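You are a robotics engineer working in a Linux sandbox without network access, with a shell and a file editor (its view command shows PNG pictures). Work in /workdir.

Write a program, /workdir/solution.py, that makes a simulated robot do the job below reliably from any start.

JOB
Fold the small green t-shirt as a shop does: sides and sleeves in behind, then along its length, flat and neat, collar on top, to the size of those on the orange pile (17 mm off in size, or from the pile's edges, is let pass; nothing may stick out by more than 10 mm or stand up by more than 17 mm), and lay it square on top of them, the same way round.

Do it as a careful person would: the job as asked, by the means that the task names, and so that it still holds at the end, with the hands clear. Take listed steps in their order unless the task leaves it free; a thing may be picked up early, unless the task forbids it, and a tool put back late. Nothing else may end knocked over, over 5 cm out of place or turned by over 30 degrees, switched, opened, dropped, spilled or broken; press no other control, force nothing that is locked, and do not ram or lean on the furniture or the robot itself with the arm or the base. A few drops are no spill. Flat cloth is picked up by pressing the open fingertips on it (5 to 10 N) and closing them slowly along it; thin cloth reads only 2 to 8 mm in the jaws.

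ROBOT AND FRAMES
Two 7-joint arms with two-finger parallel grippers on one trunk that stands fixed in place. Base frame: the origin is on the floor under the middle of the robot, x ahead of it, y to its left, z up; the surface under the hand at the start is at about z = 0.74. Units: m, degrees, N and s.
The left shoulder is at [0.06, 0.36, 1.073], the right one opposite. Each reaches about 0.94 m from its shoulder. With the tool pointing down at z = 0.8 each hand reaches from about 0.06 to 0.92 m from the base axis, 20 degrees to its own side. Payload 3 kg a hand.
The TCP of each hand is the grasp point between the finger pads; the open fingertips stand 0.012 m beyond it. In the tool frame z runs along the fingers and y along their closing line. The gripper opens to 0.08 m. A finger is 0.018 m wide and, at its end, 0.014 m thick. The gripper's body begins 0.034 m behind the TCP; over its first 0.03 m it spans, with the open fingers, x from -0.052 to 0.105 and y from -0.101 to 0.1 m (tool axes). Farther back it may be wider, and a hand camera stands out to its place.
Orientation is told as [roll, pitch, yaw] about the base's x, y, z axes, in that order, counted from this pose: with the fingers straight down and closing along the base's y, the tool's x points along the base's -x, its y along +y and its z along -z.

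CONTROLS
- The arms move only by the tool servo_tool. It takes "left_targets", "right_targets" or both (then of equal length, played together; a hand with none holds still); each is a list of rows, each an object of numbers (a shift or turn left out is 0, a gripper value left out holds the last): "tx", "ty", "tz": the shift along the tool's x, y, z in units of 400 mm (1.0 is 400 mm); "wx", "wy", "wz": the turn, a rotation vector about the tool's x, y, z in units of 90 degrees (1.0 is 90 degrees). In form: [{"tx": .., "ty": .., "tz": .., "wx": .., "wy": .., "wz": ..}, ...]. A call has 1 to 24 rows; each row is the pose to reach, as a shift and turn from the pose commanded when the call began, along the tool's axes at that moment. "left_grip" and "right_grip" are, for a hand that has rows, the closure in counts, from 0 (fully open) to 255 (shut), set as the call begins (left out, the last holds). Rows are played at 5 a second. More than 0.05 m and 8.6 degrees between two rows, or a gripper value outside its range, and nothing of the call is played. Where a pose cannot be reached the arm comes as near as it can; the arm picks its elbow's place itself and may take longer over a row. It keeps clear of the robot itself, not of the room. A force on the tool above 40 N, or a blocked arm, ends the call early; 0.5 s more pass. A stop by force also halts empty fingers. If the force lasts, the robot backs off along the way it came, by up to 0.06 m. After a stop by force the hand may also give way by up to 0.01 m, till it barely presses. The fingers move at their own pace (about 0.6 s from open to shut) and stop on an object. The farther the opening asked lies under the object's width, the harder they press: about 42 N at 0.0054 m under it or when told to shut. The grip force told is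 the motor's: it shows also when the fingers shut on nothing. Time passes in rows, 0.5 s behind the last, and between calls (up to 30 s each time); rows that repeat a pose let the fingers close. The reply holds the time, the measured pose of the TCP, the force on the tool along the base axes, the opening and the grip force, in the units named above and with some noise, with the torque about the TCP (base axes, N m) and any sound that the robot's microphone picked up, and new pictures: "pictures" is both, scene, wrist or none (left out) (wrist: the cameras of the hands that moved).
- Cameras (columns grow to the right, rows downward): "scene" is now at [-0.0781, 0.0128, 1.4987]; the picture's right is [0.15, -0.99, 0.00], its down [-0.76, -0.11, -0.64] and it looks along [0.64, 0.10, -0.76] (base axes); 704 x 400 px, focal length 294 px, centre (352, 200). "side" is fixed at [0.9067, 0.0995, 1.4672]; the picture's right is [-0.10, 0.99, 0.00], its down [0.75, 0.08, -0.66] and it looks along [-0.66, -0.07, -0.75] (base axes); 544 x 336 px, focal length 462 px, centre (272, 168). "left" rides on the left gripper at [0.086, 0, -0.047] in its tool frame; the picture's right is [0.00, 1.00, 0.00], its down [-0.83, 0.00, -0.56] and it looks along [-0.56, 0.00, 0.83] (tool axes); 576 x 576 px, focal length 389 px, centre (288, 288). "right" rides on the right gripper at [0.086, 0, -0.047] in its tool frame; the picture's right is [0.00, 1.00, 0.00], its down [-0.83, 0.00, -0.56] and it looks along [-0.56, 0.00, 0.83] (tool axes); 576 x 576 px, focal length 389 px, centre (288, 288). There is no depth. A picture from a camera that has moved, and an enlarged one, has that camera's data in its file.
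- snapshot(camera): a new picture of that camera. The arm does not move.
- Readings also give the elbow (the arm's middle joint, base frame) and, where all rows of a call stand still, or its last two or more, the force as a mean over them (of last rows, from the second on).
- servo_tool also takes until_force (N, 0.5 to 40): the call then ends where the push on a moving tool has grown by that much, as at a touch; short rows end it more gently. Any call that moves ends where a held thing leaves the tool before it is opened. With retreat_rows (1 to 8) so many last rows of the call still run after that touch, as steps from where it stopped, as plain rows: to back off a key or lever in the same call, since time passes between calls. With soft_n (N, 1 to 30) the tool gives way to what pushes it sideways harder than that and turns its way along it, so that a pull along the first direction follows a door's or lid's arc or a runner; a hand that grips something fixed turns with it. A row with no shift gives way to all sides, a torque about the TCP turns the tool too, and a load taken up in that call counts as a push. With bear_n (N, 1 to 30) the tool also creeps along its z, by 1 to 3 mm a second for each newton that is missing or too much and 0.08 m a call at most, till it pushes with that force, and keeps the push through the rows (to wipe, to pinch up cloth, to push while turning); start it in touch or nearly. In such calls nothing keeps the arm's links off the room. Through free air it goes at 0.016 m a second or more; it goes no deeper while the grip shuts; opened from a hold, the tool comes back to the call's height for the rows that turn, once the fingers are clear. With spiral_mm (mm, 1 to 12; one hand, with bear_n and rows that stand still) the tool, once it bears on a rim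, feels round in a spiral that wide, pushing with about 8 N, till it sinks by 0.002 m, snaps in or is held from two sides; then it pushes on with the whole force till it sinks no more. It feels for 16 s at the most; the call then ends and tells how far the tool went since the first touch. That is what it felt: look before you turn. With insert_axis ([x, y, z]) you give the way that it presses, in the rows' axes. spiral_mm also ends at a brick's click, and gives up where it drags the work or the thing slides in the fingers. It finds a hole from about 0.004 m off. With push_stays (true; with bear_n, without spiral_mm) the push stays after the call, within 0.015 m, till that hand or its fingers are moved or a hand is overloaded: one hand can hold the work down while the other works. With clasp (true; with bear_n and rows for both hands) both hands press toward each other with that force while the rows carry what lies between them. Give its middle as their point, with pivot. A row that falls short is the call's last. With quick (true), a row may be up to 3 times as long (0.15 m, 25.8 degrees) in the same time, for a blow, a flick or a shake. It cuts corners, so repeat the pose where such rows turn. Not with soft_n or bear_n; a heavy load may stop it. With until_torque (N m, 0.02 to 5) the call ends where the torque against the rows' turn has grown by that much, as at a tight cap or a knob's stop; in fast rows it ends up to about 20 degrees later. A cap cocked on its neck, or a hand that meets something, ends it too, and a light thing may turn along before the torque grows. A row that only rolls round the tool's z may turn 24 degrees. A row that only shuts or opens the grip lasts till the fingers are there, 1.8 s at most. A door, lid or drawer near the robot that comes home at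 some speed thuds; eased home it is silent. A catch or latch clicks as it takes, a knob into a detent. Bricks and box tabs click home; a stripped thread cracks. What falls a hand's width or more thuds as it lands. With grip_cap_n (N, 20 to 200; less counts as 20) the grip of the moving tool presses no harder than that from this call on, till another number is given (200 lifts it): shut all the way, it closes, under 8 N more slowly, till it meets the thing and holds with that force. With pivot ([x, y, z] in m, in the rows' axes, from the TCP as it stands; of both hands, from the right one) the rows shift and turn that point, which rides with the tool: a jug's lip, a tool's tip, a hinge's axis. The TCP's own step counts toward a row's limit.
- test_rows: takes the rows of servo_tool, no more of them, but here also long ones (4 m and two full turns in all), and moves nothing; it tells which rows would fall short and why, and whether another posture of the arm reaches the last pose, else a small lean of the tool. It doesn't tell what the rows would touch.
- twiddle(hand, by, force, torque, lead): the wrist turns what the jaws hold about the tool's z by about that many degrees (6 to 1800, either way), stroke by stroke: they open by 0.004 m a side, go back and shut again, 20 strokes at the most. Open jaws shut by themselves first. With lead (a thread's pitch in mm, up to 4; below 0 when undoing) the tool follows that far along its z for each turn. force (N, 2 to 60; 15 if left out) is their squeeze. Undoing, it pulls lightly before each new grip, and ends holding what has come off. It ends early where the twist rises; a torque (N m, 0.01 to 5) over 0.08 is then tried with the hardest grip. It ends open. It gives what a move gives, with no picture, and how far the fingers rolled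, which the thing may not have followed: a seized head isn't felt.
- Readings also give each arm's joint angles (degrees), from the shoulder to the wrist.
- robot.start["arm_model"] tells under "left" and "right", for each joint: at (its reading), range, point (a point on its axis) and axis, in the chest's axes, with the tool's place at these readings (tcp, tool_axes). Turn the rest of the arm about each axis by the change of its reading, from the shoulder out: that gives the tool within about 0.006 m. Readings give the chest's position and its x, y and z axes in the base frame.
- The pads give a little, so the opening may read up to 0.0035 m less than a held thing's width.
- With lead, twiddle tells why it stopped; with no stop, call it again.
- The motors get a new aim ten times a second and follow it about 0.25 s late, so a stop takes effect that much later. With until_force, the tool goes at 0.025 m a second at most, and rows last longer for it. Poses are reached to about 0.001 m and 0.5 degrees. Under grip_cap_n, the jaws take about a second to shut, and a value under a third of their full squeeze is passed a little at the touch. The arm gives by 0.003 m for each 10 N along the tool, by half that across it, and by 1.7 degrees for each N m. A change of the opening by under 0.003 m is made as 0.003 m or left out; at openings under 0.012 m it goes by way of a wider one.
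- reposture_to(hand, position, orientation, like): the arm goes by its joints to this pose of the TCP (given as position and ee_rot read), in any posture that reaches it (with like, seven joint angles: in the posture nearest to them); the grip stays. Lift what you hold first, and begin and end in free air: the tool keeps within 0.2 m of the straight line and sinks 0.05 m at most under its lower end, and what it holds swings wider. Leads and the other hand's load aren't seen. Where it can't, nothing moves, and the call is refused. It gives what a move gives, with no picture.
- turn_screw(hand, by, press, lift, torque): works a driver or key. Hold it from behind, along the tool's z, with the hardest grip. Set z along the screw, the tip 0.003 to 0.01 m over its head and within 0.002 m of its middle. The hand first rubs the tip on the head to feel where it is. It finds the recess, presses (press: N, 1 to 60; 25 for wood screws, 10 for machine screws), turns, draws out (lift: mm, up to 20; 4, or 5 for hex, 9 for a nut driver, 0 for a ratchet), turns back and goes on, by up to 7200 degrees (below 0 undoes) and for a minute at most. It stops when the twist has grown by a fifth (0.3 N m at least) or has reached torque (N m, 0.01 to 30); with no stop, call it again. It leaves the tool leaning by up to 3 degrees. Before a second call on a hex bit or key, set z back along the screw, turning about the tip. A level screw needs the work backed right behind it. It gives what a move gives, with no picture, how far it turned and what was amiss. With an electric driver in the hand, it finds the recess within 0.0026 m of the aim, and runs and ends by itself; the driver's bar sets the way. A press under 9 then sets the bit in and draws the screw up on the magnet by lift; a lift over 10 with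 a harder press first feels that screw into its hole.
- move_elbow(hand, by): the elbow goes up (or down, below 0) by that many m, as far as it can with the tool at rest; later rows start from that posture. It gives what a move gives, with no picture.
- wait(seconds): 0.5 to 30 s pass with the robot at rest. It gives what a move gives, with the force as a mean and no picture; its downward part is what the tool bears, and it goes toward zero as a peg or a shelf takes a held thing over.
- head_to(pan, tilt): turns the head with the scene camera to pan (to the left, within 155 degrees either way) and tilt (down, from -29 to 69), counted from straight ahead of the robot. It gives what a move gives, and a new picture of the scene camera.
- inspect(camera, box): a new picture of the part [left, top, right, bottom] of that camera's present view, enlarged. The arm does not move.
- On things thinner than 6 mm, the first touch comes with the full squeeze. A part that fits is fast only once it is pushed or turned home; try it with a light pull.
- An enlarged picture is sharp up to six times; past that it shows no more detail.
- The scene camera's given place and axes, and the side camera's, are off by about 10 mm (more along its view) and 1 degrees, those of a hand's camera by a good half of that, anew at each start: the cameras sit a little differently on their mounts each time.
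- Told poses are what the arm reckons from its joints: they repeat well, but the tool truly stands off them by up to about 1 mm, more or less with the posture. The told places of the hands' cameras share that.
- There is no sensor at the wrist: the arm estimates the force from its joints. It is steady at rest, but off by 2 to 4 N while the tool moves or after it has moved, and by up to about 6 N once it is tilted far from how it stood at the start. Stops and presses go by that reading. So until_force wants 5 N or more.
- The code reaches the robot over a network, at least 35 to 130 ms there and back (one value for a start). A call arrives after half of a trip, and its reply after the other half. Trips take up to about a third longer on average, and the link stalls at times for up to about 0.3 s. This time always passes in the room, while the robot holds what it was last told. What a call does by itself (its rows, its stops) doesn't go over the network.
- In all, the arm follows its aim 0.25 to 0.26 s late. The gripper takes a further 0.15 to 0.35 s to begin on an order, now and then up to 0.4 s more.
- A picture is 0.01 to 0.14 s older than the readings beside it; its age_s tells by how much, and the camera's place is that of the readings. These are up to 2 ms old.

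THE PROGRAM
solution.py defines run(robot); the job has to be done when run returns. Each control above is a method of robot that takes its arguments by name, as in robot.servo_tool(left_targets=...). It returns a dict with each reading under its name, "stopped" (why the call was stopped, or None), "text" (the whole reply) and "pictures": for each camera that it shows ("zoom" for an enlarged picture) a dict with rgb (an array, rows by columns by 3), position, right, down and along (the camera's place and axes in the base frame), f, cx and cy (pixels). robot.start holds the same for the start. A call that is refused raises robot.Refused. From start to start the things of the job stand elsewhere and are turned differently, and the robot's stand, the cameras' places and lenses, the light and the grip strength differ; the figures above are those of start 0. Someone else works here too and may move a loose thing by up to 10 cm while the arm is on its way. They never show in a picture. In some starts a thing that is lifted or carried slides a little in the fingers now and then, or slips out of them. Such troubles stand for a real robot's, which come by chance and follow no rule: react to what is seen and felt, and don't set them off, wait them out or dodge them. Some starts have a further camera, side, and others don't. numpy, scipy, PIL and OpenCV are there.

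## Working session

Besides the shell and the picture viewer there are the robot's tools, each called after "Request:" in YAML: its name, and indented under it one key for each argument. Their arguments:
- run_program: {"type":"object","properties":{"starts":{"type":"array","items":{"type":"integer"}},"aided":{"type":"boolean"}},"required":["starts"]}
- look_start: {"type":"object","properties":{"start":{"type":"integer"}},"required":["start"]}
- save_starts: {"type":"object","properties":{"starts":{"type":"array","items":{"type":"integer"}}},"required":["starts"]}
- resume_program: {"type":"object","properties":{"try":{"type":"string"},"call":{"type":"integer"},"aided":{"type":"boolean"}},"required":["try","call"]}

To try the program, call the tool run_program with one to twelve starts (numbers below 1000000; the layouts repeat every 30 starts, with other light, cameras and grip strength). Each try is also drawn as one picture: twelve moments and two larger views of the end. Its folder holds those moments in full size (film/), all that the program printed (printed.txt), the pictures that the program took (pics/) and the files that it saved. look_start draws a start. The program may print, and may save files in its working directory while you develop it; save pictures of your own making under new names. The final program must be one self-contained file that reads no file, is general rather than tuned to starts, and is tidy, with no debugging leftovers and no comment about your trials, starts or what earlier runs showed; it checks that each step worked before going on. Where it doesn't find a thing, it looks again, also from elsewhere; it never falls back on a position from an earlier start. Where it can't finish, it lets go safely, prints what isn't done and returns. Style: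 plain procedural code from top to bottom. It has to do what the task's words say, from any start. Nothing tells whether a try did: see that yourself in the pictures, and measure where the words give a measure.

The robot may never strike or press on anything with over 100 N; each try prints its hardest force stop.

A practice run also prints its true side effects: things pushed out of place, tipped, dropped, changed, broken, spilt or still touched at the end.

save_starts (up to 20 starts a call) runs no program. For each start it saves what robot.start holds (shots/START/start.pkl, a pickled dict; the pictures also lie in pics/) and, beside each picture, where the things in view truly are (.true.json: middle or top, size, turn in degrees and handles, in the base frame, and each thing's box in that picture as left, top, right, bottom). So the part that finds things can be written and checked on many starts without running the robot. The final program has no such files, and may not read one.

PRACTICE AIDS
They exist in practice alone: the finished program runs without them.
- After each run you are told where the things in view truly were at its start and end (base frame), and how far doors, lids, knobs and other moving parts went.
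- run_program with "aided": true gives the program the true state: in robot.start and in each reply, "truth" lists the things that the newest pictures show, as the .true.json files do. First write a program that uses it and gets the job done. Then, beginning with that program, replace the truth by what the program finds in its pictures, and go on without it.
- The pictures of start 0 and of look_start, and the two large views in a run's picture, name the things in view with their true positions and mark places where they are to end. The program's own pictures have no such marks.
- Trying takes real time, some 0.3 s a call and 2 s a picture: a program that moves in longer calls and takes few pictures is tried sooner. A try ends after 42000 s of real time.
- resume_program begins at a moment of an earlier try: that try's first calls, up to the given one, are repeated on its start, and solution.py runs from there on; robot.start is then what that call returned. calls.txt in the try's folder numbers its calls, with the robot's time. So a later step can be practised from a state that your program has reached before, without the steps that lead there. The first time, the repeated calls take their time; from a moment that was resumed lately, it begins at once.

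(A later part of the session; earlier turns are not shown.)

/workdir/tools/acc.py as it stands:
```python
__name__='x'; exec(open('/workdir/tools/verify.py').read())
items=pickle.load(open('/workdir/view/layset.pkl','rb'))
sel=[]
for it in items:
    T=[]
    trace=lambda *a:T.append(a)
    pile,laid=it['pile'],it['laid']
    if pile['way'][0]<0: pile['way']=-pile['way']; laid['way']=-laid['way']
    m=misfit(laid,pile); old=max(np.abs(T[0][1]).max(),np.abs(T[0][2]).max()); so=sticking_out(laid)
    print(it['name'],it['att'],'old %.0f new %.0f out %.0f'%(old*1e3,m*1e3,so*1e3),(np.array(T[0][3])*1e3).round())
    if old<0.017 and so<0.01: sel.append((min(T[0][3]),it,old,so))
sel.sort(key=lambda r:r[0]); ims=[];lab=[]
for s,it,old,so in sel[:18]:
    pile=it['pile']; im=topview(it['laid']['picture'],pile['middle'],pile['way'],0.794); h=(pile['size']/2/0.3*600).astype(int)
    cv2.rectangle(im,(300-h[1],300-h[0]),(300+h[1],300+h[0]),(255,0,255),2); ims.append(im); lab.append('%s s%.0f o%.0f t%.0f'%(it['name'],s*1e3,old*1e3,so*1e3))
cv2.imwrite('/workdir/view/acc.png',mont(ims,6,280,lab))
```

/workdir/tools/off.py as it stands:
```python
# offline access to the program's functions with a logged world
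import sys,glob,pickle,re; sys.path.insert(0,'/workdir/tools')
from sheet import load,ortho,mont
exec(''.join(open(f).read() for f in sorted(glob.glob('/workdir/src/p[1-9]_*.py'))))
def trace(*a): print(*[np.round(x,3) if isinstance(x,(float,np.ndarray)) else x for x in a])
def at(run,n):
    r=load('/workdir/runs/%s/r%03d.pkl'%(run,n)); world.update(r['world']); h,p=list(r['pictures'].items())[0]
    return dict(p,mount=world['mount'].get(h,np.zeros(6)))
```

Request:
run_program:
  starts: [1044,1045,1046,1047,1048,1049,1050,1051,1052,1053,1054,1055]

```text
start 1044: the program ran to its end; ended at 974 s after 496 calls; force stops 0; side effects: none; picture: runs/037_start1044/film.png
truly, at the start (base frame, m): small green t-shirt middle [0.69, -0.08, 0.766], its own corners (two of the hem, then the upper outer ends) [[0.708, -0.085, 0.741], [0.669, -0.031, 0.741], [0.643, 0.003, 0.745], [0.763, -0.146, 0.741]], the middle of its top edge [0.677, 0.034, 0.741], 24% lying open; folded orange t-shirt middle [0.663, -0.304, 0.771], turned -100.0 degrees; folded orange t-shirt middle [0.672, -0.306, 0.75], turned -103.0 degrees
truly, at the end (base frame, m): small green t-shirt middle [0.65, -0.304, 0.795], its own corners (two of the hem, then the upper outer ends) [[0.737, -0.294, 0.787], [0.719, -0.364, 0.786], [0.725, -0.309, 0.785], [0.679, -0.279, 0.797]], the middle of its top edge [0.76, -0.334, 0.784], 28% lying open; folded orange t-shirt middle [0.658, -0.303, 0.771], turned -105.0 degrees
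This attempt is given up: the shirt sticks out by 14 mm.
Spreading the shirt: the fingers caught too little cloth.
Within the limit: the shirt is off the pile's size or edges by 15 mm.
Within the limit: the shirt sticks out by 9 mm.
Within the limit: the shirt stands up by 7 mm.

start 1045: the program ran to its end; ended at 370 s after 201 calls; force stops 0; side effects: none; picture: runs/037_start1045/film.png
truly, at the start (base frame, m): small green t-shirt middle [0.711, -0.141, 0.766], its own corners (two of the hem, then the upper outer ends) [[0.728, -0.147, 0.741], [0.693, -0.09, 0.741], [0.671, -0.054, 0.745], [0.778, -0.213, 0.741]], the middle of its top edge [0.708, -0.026, 0.741], 24% lying open; folded orange t-shirt middle [0.704, -0.413, 0.771], turned -86.0 degrees; folded orange t-shirt middle [0.717, -0.406, 0.75], turned -88.0 degrees
truly, at the end (base frame, m): small green t-shirt middle [0.684, -0.416, 0.795], its own corners (two of the hem, then the upper outer ends) [[0.749, -0.393, 0.793], [0.754, -0.445, 0.79], [0.719, -0.374, 0.796], [0.718, -0.467, 0.798]], the middle of its top edge [0.8, -0.436, 0.783], 27% lying open; folded orange t-shirt middle [0.699, -0.415, 0.771], turned -88.0 degrees; folded orange t-shirt middle [0.711, -0.41, 0.75], turned -90.0 degrees
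Within the limit: the shirt is off the pile's size or edges by 10 mm.
Within the limit: the shirt sticks out by 6 mm.
Within the limit: the shirt stands up by 8 mm.

start 1046: the program ran to its end; ended at 424 s after 231 calls; force stops 0; side effects: none; picture: runs/037_start1046/film.png
truly, at the start (base frame, m): small green t-shirt middle [0.702, -0.003, 0.766], its own corners (two of the hem, then the upper outer ends) [[0.721, -0.007, 0.741], [0.679, 0.046, 0.741], [0.653, 0.078, 0.745], [0.778, -0.066, 0.741]], the middle of its top edge [0.686, 0.111, 0.741], 24% lying open; folded orange t-shirt middle [0.713, -0.23, 0.771], turned -110.0 degrees; folded orange t-shirt middle [0.723, -0.227, 0.75], turned -113.0 degrees
truly, at the end (base frame, m): small green t-shirt middle [0.711, -0.215, 0.795], its own corners (two of the hem, then the upper outer ends) [[0.791, -0.213, 0.783], [0.773, -0.28, 0.784], [0.777, -0.186, 0.803], [0.727, -0.272, 0.799]], the middle of its top edge [0.819, -0.26, 0.783], 28% lying open
Within the limit: the shirt is off the pile's size or edges by 7 mm.
Within the limit: the shirt sticks out by 5 mm.
Within the limit: the shirt stands up by 5 mm.

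start 1047: the program ran to its end; ended at 373 s after 198 calls; force stops 0; side effects: none; picture: runs/037_start1047/film.png
truly, at the start (base frame, m): small green t-shirt middle [0.579, 0.03, 0.766], its own corners (two of the hem, then the upper outer ends) [[0.595, 0.018, 0.741], [0.578, 0.083, 0.741], [0.567, 0.124, 0.745], [0.622, -0.059, 0.741]], the middle of its top edge [0.611, 0.14, 0.741], 24% lying open; folded orange t-shirt middle [0.591, -0.334, 0.771], turned -63.0 degrees; folded orange t-shirt middle [0.598, -0.329, 0.75], turned -66.0 degrees
truly, at the end (base frame, m): small green t-shirt middle [0.575, -0.338, 0.795], its own corners (two of the hem, then the upper outer ends) [[0.629, -0.28, 0.784], [0.659, -0.341, 0.791], [0.579, -0.279, 0.8], [0.614, -0.359, 0.794]], the middle of its top edge [0.682, -0.308, 0.783], 27% lying open; folded orange t-shirt middle [0.591, -0.334, 0.771], turned -63.0 degrees; folded orange t-shirt middle [0.598, -0.329, 0.75], turned -66.0 degrees
Within the limit: the shirt is off the pile's size or edges by 3 mm.
Within the limit: the shirt sticks out by 5 mm.
Within the limit: the shirt stands up by 8 mm.

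start 1048: the program ran to its end; ended at 471 s after 249 calls; force stops 0; side effects: none; picture: runs/037_start1048/film.png
truly, at the start (base frame, m): small green t-shirt middle [0.655, 0.026, 0.766], its own corners (two of the hem, then the upper outer ends) [[0.672, 0.017, 0.741], [0.648, 0.079, 0.741], [0.632, 0.118, 0.745], [0.708, -0.057, 0.741]], the middle of its top edge [0.674, 0.14, 0.741], 24% lying open; folded orange t-shirt middle [0.644, -0.365, 0.771], turned -90.0 degrees; folded orange t-shirt middle [0.654, -0.362, 0.75], turned -93.0 degrees
truly, at the end (base frame, m): small green t-shirt middle [0.629, -0.361, 0.794], its own corners (two of the hem, then the upper outer ends) [[0.719, -0.342, 0.788], [0.71, -0.404, 0.786], [0.643, -0.319, 0.796], [0.658, -0.412, 0.8]], the middle of its top edge [0.747, -0.368, 0.783], 27% lying open; folded orange t-shirt middle [0.644, -0.366, 0.771], turned -93.0 degrees; folded orange t-shirt middle [0.654, -0.366, 0.75], turned -95.0 degrees
Within the limit: the shirt is off the pile's size or edges by 6 mm.
Within the limit: the shirt sticks out by 6 mm.
Within the limit: the shirt stands up by 9 mm.

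start 1049: the program ran to its end; ended at 1000 s after 479 calls; force stops 0; side effects: none; picture: runs/037_start1049/film.png
truly, at the start (base frame, m): small green t-shirt middle [0.679, 0.049, 0.766], its own corners (two of the hem, then the upper outer ends) [[0.693, 0.036, 0.741], [0.682, 0.102, 0.741], [0.675, 0.144, 0.745], [0.713, -0.044, 0.741]], the middle of its top edge [0.721, 0.156, 0.741], 24% lying open; folded orange t-shirt middle [0.671, -0.29, 0.771], turned -100.0 degrees; folded orange t-shirt middle [0.681, -0.292, 0.75], turned -103.0 degrees
truly, at the end (base frame, m): small green t-shirt middle [0.653, -0.297, 0.796], its own corners (two of the hem, then the upper outer ends) [[0.727, -0.275, 0.783], [0.71, -0.347, 0.789], [0.72, -0.309, 0.784], [0.655, -0.334, 0.793]], the middle of its top edge [0.765, -0.339, 0.783], 27% lying open; folded orange t-shirt middle [0.665, -0.299, 0.771], turned -104.0 degrees
This attempt is given up: the shirt is folded off the pile's size by 22 mm.
Spreading the shirt: the shirt still hangs in a bundle.
Spreading the shirt: an edge of the shirt is not where it was expected.
Within the limit: the shirt is off the pile's size or edges by 9 mm.
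Within the limit: the shirt sticks out by 7 mm.
Within the limit: the shirt stands up by 7 mm.

start 1050: the program ran to its end; ended at 346 s after 189 calls; force stops 0; side effects: none; picture: runs/037_start1050/film.png
truly, at the start (base frame, m): small green t-shirt middle [0.542, 0.079, 0.766], its own corners (two of the hem, then the upper outer ends) [[0.559, 0.072, 0.741], [0.529, 0.131, 0.741], [0.51, 0.169, 0.745], [0.603, 0.002, 0.741]], the middle of its top edge [0.549, 0.194, 0.741], 24% lying open; folded orange t-shirt middle [0.535, -0.307, 0.771], turned -101.0 degrees; folded orange t-shirt middle [0.545, -0.309, 0.75], turned -103.0 degrees
truly, at the end (base frame, m): small green t-shirt middle [0.522, -0.309, 0.794], its own corners (two of the hem, then the upper outer ends) [[0.61, -0.311, 0.786], [0.592, -0.361, 0.783], [0.579, -0.275, 0.802], [0.54, -0.359, 0.796]], the middle of its top edge [0.636, -0.334, 0.784], 28% lying open; folded orange t-shirt middle [0.535, -0.307, 0.771], turned -101.0 degrees; folded orange t-shirt middle [0.545, -0.309, 0.75], turned -103.0 degrees
Within the limit: the shirt is off the pile's size or edges by 10 mm.
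Within the limit: the shirt sticks out by 7 mm.
Within the limit: the shirt stands up by 7 mm.

start 1051: the program ran to its end; ended at 456 s after 238 calls; force stops 0; side effects: none; picture: runs/037_start1051/film.png
truly, at the start (base frame, m): small green t-shirt middle [0.579, -0.043, 0.766], its own corners (two of the hem, then the upper outer ends) [[0.595, -0.053, 0.741], [0.573, 0.01, 0.741], [0.558, 0.05, 0.745], [0.63, -0.127, 0.741]], the middle of its top edge [0.6, 0.07, 0.741], 24% lying open; folded orange t-shirt middle [0.634, -0.336, 0.771], turned -93.0 degrees; folded orange t-shirt middle [0.644, -0.336, 0.75], turned -96.0 degrees
truly, at the end (base frame, m): small green t-shirt middle [0.62, -0.339, 0.795], its own corners (two of the hem, then the upper outer ends) [[0.68, -0.342, 0.79], [0.683, -0.369, 0.79], [0.673, -0.296, 0.803], [0.636, -0.381, 0.798]], the middle of its top edge [0.743, -0.35, 0.783], 28% lying open; folded orange t-shirt middle [0.635, -0.342, 0.771], turned -96.0 degrees; folded orange t-shirt middle [0.646, -0.344, 0.75], turned -97.0 degrees
Within the limit: the shirt is off the pile's size or edges by 13 mm.
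Within the limit: the shirt sticks out by 4 mm.
Within the limit: the shirt stands up by 8 mm.

start 1052: the program ran to its end; ended at 360 s after 192 calls; force stops 0; side effects: none; picture: runs/037_start1052/film.png
truly, at the start (base frame, m): small green t-shirt middle [0.533, -0.029, 0.766], its own corners (two of the hem, then the upper outer ends) [[0.549, -0.041, 0.741], [0.532, 0.024, 0.741], [0.521, 0.065, 0.745], [0.576, -0.118, 0.741]], the middle of its top edge [0.565, 0.081, 0.741], 24% lying open; folded orange t-shirt middle [0.602, -0.403, 0.771], turned -122.0 degrees; folded orange t-shirt middle [0.61, -0.4, 0.75], turned -125.0 degrees
truly, at the end (base frame, m): small green t-shirt middle [0.59, -0.406, 0.795], its own corners (two of the hem, then the upper outer ends) [[0.68, -0.433, 0.783], [0.63, -0.462, 0.792], [0.642, -0.395, 0.801], [0.563, -0.453, 0.797]], the middle of its top edge [0.68, -0.48, 0.783], 27% lying open; folded orange t-shirt middle [0.599, -0.413, 0.771], turned -129.0 degrees; folded orange t-shirt middle [0.608, -0.412, 0.75], turned -130.0 degrees
Within the limit: the shirt is off the pile's size or edges by 5 mm.
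Within the limit: the shirt sticks out by 6 mm.
Within the limit: the shirt stands up by 5 mm.

start 1053: the program ran to its end; ended at 1665 s after 821 calls; force stops 0; side effects: none; picture: runs/037_start1053/film.png
truly, at the start (base frame, m): small green t-shirt middle [0.55, -0.066, 0.766], its own corners (two of the hem, then the upper outer ends) [[0.569, -0.067, 0.741], [0.522, -0.02, 0.741], [0.491, 0.009, 0.745], [0.633, -0.12, 0.741]], the middle of its top edge [0.521, 0.046, 0.741], 24% lying open; folded orange t-shirt middle [0.487, -0.376, 0.771], turned -113.0 degrees; folded orange t-shirt middle [0.496, -0.372, 0.75], turned -115.0 degrees
truly, at the end (base frame, m): small green t-shirt middle [0.461, -0.373, 0.796], its own corners (two of the hem, then the upper outer ends) [[0.555, -0.386, 0.786], [0.511, -0.425, 0.797], [0.471, -0.425, 0.796], [0.503, -0.343, 0.802]], the middle of its top edge [0.551, -0.43, 0.783], 25% lying open; folded orange t-shirt middle [0.476, -0.38, 0.771], turned -114.0 degrees; folded orange t-shirt middle [0.486, -0.376, 0.75], turned -116.0 degrees
This attempt is given up: the shirt is off the pile's size or edges by 14 mm.
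Trying again: a move was stopped: stopped in row 17 (left hand): the arm was blocked (arm near the other arm); the commanded pose is now the measured one.
This attempt is given up: the shirt sticks out by 10 mm.
Spreading the shirt: the fingers caught too little cloth.
Spreading the shirt: the fingers caught too little cloth.
Within the limit: the shirt is off the pile's size or edges by 12 mm.
Within the limit: the shirt sticks out by 6 mm.
Within the limit: the shirt stands up by 6 mm.

start 1054: the program ran to its end; ended at 352 s after 186 calls; force stops 0; side effects: none; picture: runs/037_start1054/film.png
truly, at the start (base frame, m): small green t-shirt middle [0.553, -0.028, 0.766], its own corners (two of the hem, then the upper outer ends) [[0.571, -0.034, 0.741], [0.536, 0.023, 0.741], [0.514, 0.058, 0.745], [0.621, -0.1, 0.741]], the middle of its top edge [0.551, 0.087, 0.741], 24% lying open; folded orange t-shirt middle [0.646, -0.263, 0.771], turned -72.0 degrees; folded orange t-shirt middle [0.655, -0.252, 0.75], turned -75.0 degrees
truly, at the end (base frame, m): small green t-shirt middle [0.63, -0.266, 0.795], its own corners (two of the hem, then the upper outer ends) [[0.707, -0.235, 0.795], [0.712, -0.281, 0.789], [0.64, -0.211, 0.796], [0.675, -0.306, 0.792]], the middle of its top edge [0.734, -0.228, 0.783], 25% lying open
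Within the limit: the shirt is off the pile's size or edges by 7 mm.
Within the limit: the shirt sticks out by 6 mm.
Within the limit: the shirt stands up by 6 mm.

start 1055: the program ran to its end; ended at 447 s after 234 calls; force stops 0; side effects: none; picture: runs/037_start1055/film.png
truly, at the start (base frame, m): small green t-shirt middle [0.644, 0.123, 0.766], its own corners (two of the hem, then the upper outer ends) [[0.662, 0.12, 0.741], [0.619, 0.171, 0.741], [0.592, 0.203, 0.745], [0.721, 0.062, 0.741]], the middle of its top edge [0.624, 0.237, 0.741], 24% lying open; folded orange t-shirt middle [0.595, -0.357, 0.771], turned -114.0 degrees; folded orange t-shirt middle [0.604, -0.352, 0.75], turned -116.0 degrees
truly, at the end (base frame, m): small green t-shirt middle [0.582, -0.355, 0.795], its own corners (two of the hem, then the upper outer ends) [[0.668, -0.39, 0.787], [0.64, -0.434, 0.785], [0.644, -0.316, 0.796], [0.579, -0.395, 0.8]], the middle of its top edge [0.679, -0.418, 0.783], 26% lying open; folded orange t-shirt middle [0.595, -0.361, 0.771], turned -116.0 degrees; folded orange t-shirt middle [0.605, -0.358, 0.75], turned -118.0 degrees
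Within the limit: the shirt is off the pile's size or edges by 9 mm.
Within the limit: the shirt sticks out by 4 mm.
Within the limit: the shirt stands up by 11 mm.
```

```bash
cd /workdir && cat >> tools/ends.txt <<'E'
037_start1044 0.658 -0.303 -105
037_start1045 0.699 -0.415 -88
037_start1047 0.591 -0.334 -63
037_start1048 0.644 -0.366 -93
037_start1049 0.665 -0.299 -104
037_start1050 0.535 -0.307 -101
037_start1051 0.635 -0.342 -96
037_start1052 0.599 -0.413 -129
037_start1053 0.476 -0.380 -114
037_start1054 0.646 -0.263 -72
037_start1055 0.595 -0.361 -116
E
python tools/verify.py view/v.png 037 4 450
```

```text
037_start1044 size [226. 199.] fold/collar [-3.  0.] right/left [11. -1.] turn -1 pile seen [225. 187.]
037_start1045 size [229. 192.] fold/collar [ 1. -2.] right/left [ 5. -1.] turn -4 pile seen [224. 189.]
037_start1047 size [225. 190.] fold/collar [ 2. -6.] right/left [ 1. -0.] turn -1 pile seen [227. 187.]
037_start1048 size [228. 184.] fold/collar [ 2. -2.] right/left [-8.  4.] turn 1 pile seen [223. 186.]
037_start1049 size [231. 184.] fold/collar [-0.  2.] right/left [-1. -4.] turn -1 pile seen [224. 188.]
037_start1050 size [228. 191.] fold/collar [ 2. -3.] right/left [ 8. -5.] turn -0 pile seen [229. 187.]
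037_start1051 size [240. 189.] fold/collar [5. 6.] right/left [-3.  4.] turn 3 pile seen [225. 187.]
037_start1052 size [229. 186.] fold/collar [ 0. -1.] right/left [-1. -2.] turn 0 pile seen [225. 189.]
037_start1053 size [215. 183.] fold/collar [  4. -18.] right/left [-3. -3.] turn -3 pile seen [228. 187.]
037_start1054 size [219. 180.] fold/collar [  0. -11.] right/left [-8. -1.] turn 0 pile seen [224. 186.]
037_start1055 size [225. 178.] fold/collar [ 0. -5.] right/left [-4. -6.] turn 1 pile seen [224. 187.]
```

View /workdir/view/v.png

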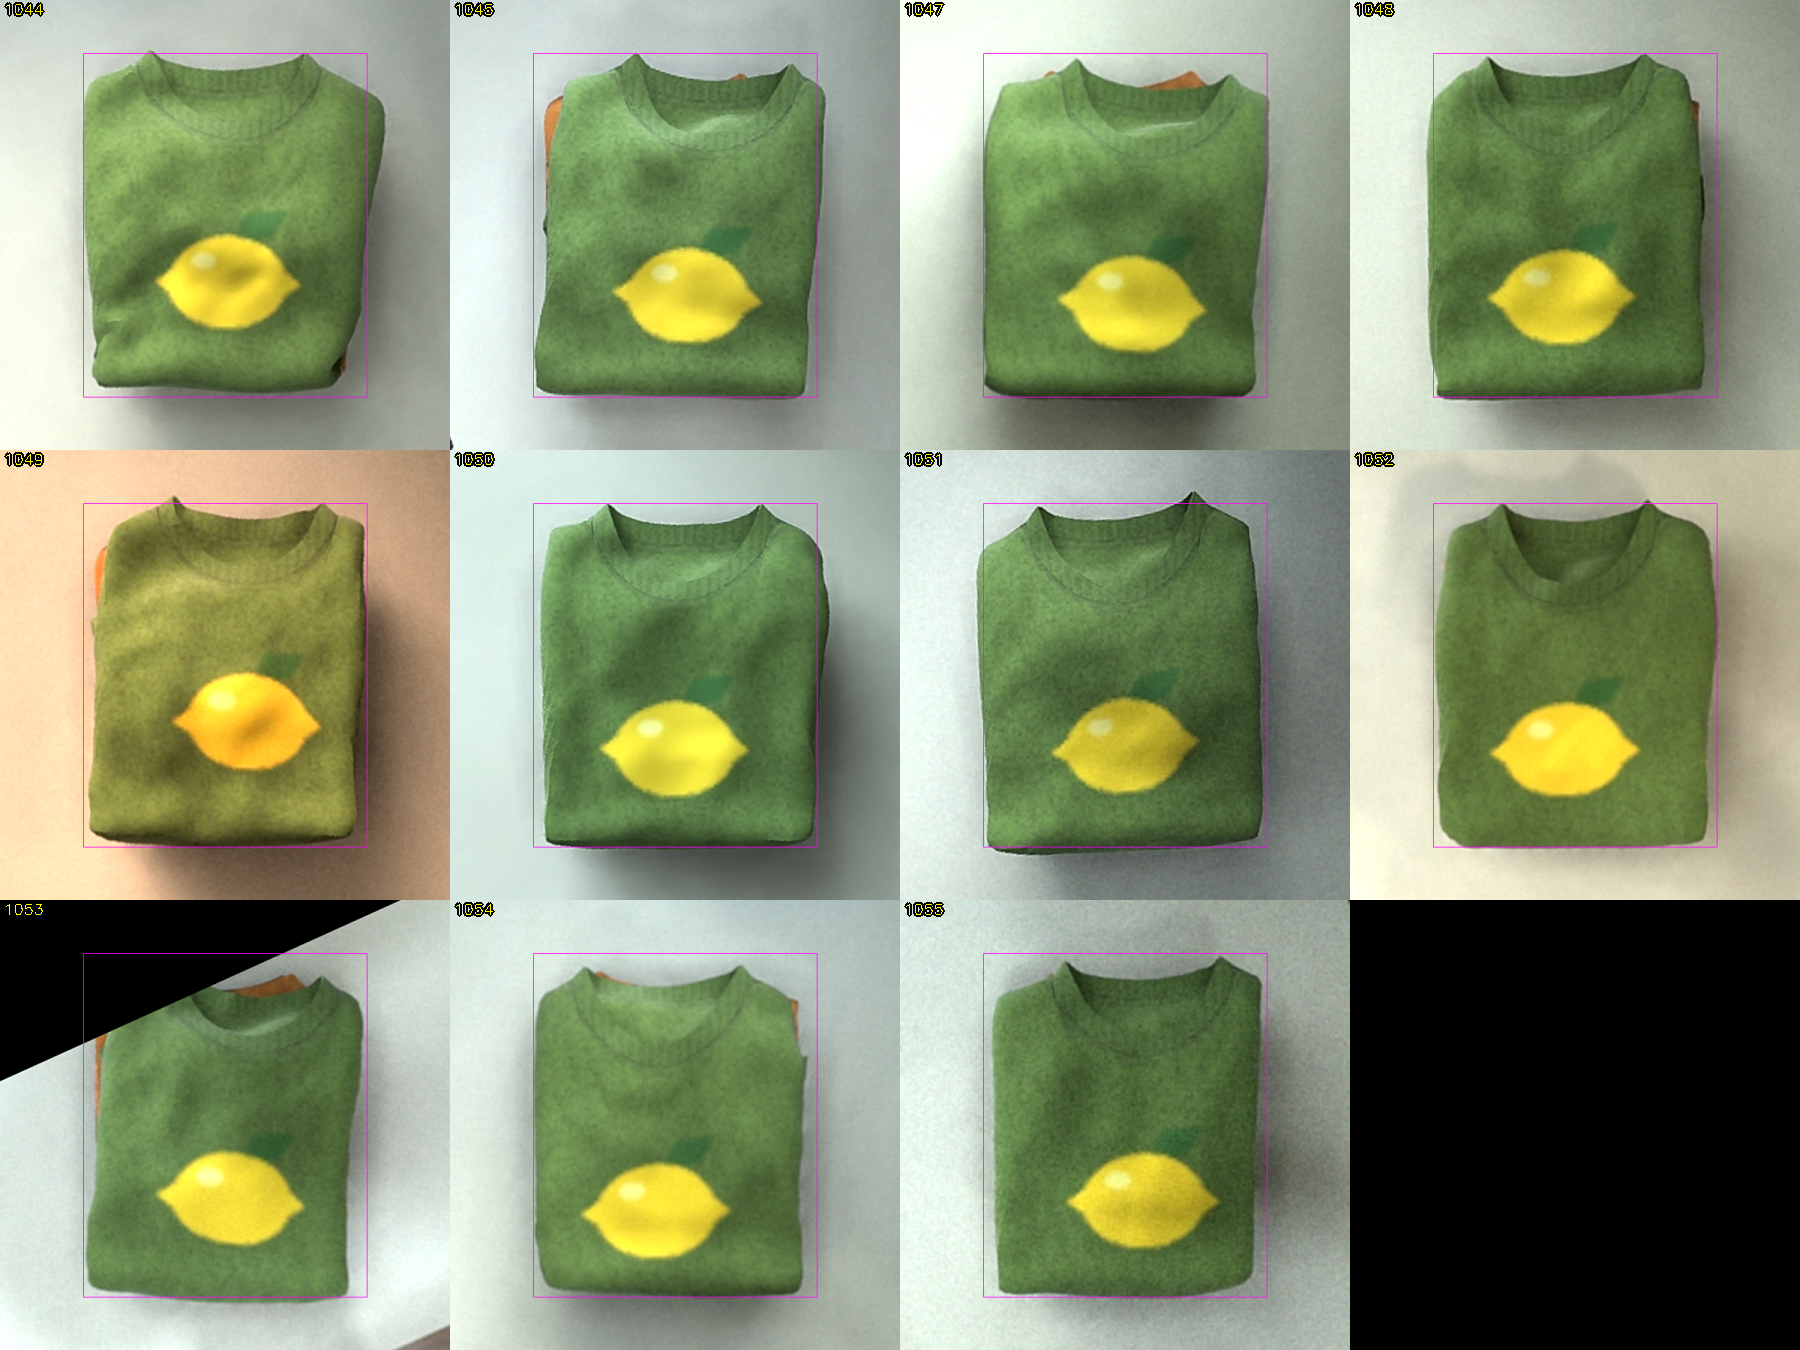

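View /workdir/runs/037_start1046/film.png

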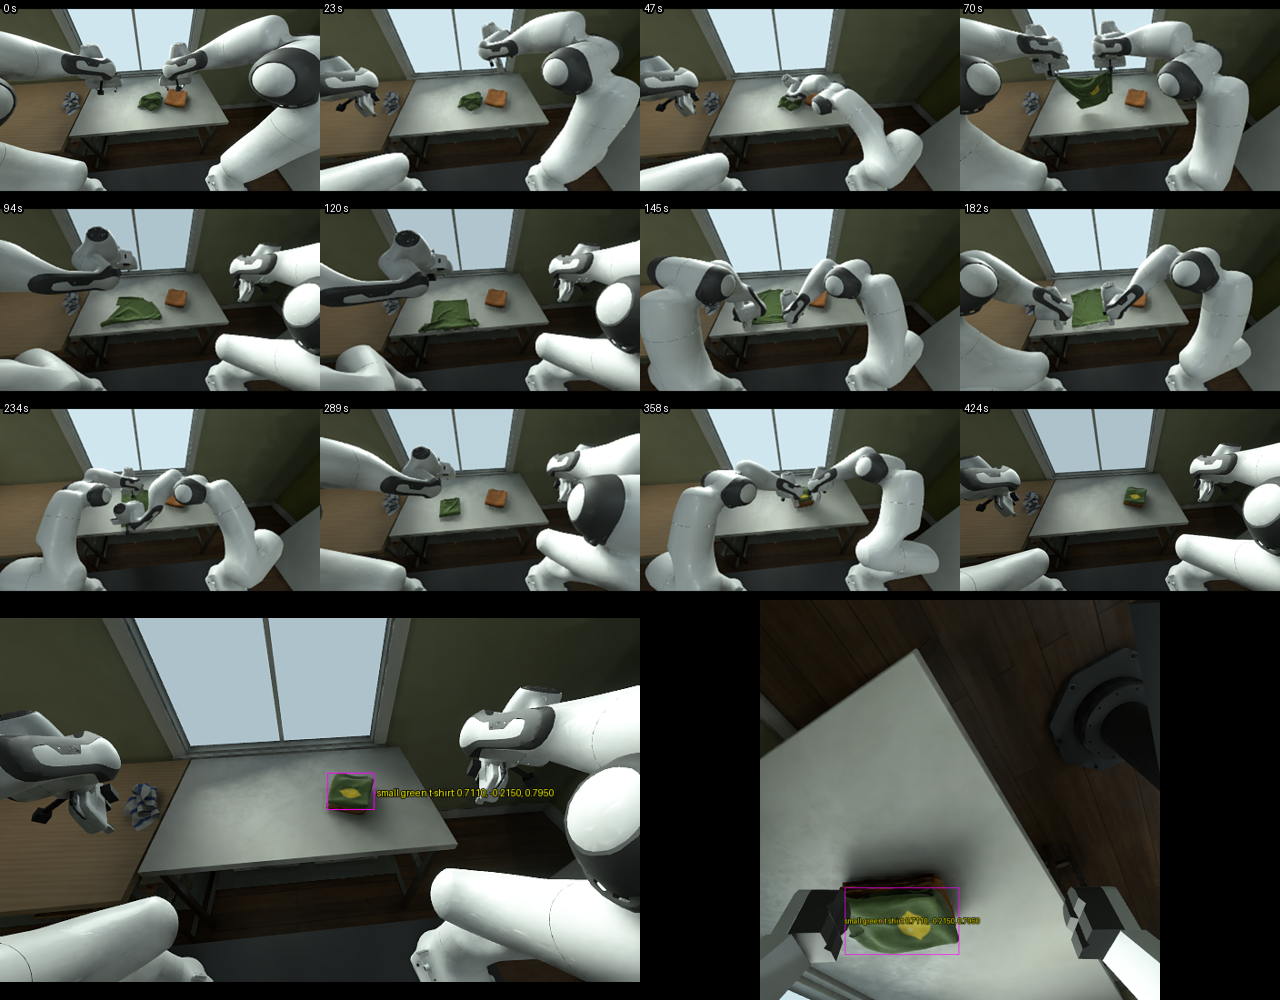

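```bash
cd /workdir && (python tools/stages.py view/st.png '037_start1044,037_start1046,037_start1049,037_start1053' 250 & python tools/stages.py view/st2.png '037_start104[578],037_start105[01245]' 200; wait); python tools/layset.py; python tools/acc.py | tail -15; python tools/skew.py 037
```

```text
98
1044:234 1 old 8 new 8 out 14 [ 9.  8.  6. -2.]
1044:534 2 old 15 new 15 out 9 [ 2. 19. -2.  1.]
1045:221 1 old 6 new 11 out 6 [-11.  10.   2.  -1.]
1046:254 1 old 8 new 8 out 5 [ 1.  5. -2. -2.]
1047:226 1 old 3 new 3 out 5 [ 3.  7.  4. -1.]
1048:274 1 old 6 new 6 out 6 [ 6. -5.  7. -2.]
1049:518 1 old 7 new 9 out 7 [-9.  4.  2. -3.]
1050:216 1 old 10 new 10 out 7 [-2. 13. -2.  5.]
1051:260 1 old 13 new 13 out 4 [ 8. -0.  4.  1.]
1052:210 1 old 5 new 5 out 6 [-4.  5. -0. -1.]
1053:228 1 old 16 new 16 out 7 [-7. 10.  2.  1.]
1053:551 2 old 11 new 11 out 10 [-2. 15. -0.  3.]
1053:860 3 old 6 new 13 out 6 [-13.   3.  -0.  -5.]
1054:212 1 old 7 new 7 out 6 [ 1. -7.  2. -2.]
1055:256 1 old 9 new 9 out 4 [-2.  2. -3. -3.]
1044:234   A1 L24 pile 0.66 -0.20  10 | foldang -0.6 mid   5  -2 w 180 188 | down skew -11 w 173 | out 14 | ends 117 110 W 195 dh  -7 
1044:534   A2 L24 pile 0.66 -0.19   9 | foldang -2.6 mid   1  -9 w 169 198 | down skew  -7 w 177 | out  9 | ends 109 117 W 199 dh  -4 
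1045:221   A1 L25 pile 0.67 -0.27  25 | foldang -2.0 mid   1 -13 w 180 175 | down skew  -3 w 176 | out  6 | ends 113 116 W 192 dh  -3 
1046:254   A1 L26 pile 0.73 -0.09  10 | foldang  1.2 mid  -0  -3 w 175 183 | down skew  -1 w 173 | out  5 | ends 109 119 W 185 dh  -1 
1047:226   A1 L27 pile 0.59 -0.33  27 | foldang  0.6 mid   3  -4 w 180 184 | down skew  -1 w 174 | out  5 | ends 115 110 W 189 dh  -3 
1048:274   A1 L28 pile 0.63 -0.25  13 | foldang  1.4 mid   4   7 w 181 174 | down skew  -1 w 173 | out  6 | ends 113 115 W 183 dh  -3 
1049:518   A1 L29 pile 0.67 -0.18   9 | foldang -0.1 mid   3  -7 w 176 170 | down skew   2 w 165 | out  7 | ends 112 119 W 185 dh  -1 
1050:216   A1 L0  pile 0.53 -0.31 -10 | foldang -0.7 mid  -4  -7 w 180 184 | down skew   0 w 170 | out  7 | ends 113 115 W 191 dh  -3 
1051:260   A1 L1  pile 0.63 -0.25   9 | foldang  1.9 mid   1   5 w 183 184 | down skew  -1 w 171 | out  4 | ends 116 122 W 187 dh  -4 
1052:210   A1 L2  pile 0.65 -0.21   7 | foldang -0.4 mid   0  -6 w 178 176 | down skew  -6 w 178 | out  6 | ends 113 116 W 187 dh  -6 
1053:228   A1 L3  pile 0.50 -0.31 -11 | foldang -1.0 mid  -0 -11 w 179 172 | down skew  -4 w 172 | out  7 | ends 121  98 W 193 dh  -7 
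1053:551   A2 L3  pile 0.50 -0.31 -12 | foldang -3.7 mid  -1 -14 w 176 179 | down skew  -6 w 167 | out 10 | ends 122 110 W 197 dh  -5 
1053:860   A3 L3  pile 0.51 -0.30 -15 | foldang -2.9 mid   3 -10 w 171 165 | down skew  -0 w 165 | out  6 | ends 115 109 W 182 dh  -4 
1054:212   A1 L4  pile 0.64 -0.26  18 | foldang -1.5 mid   2   5 w 176 169 | down skew   8 w 168 | out  6 | ends 114 105 W 180 dh   1 
1055:256   A1 L5  pile 0.61 -0.23   4 | foldang -0.6 mid   0  -3 w 170 176 | down skew  -2 w 168 | out  4 | ends 113 111 W 178 dh  -1 
first 12 [ -0.2   1.3  -3.2 178.1 177.8  -1.7 171.9   6.4 113.9 113.  187.   -3.2] 
     sd [1.1 2.2 5.9 3.5 6.2 4.3 3.6 2.5 2.9 6.4 5.1 2.4]
later 3 [ -3.1   0.8 -10.7 172.  180.7  -4.4 169.8   8.6 115.4 112.3 192.6  -4.2] 
     sd [ 0.5  1.8  2.1  3.1 13.7  3.1  5.2  1.7  5.   3.6  7.7  0.3]
```

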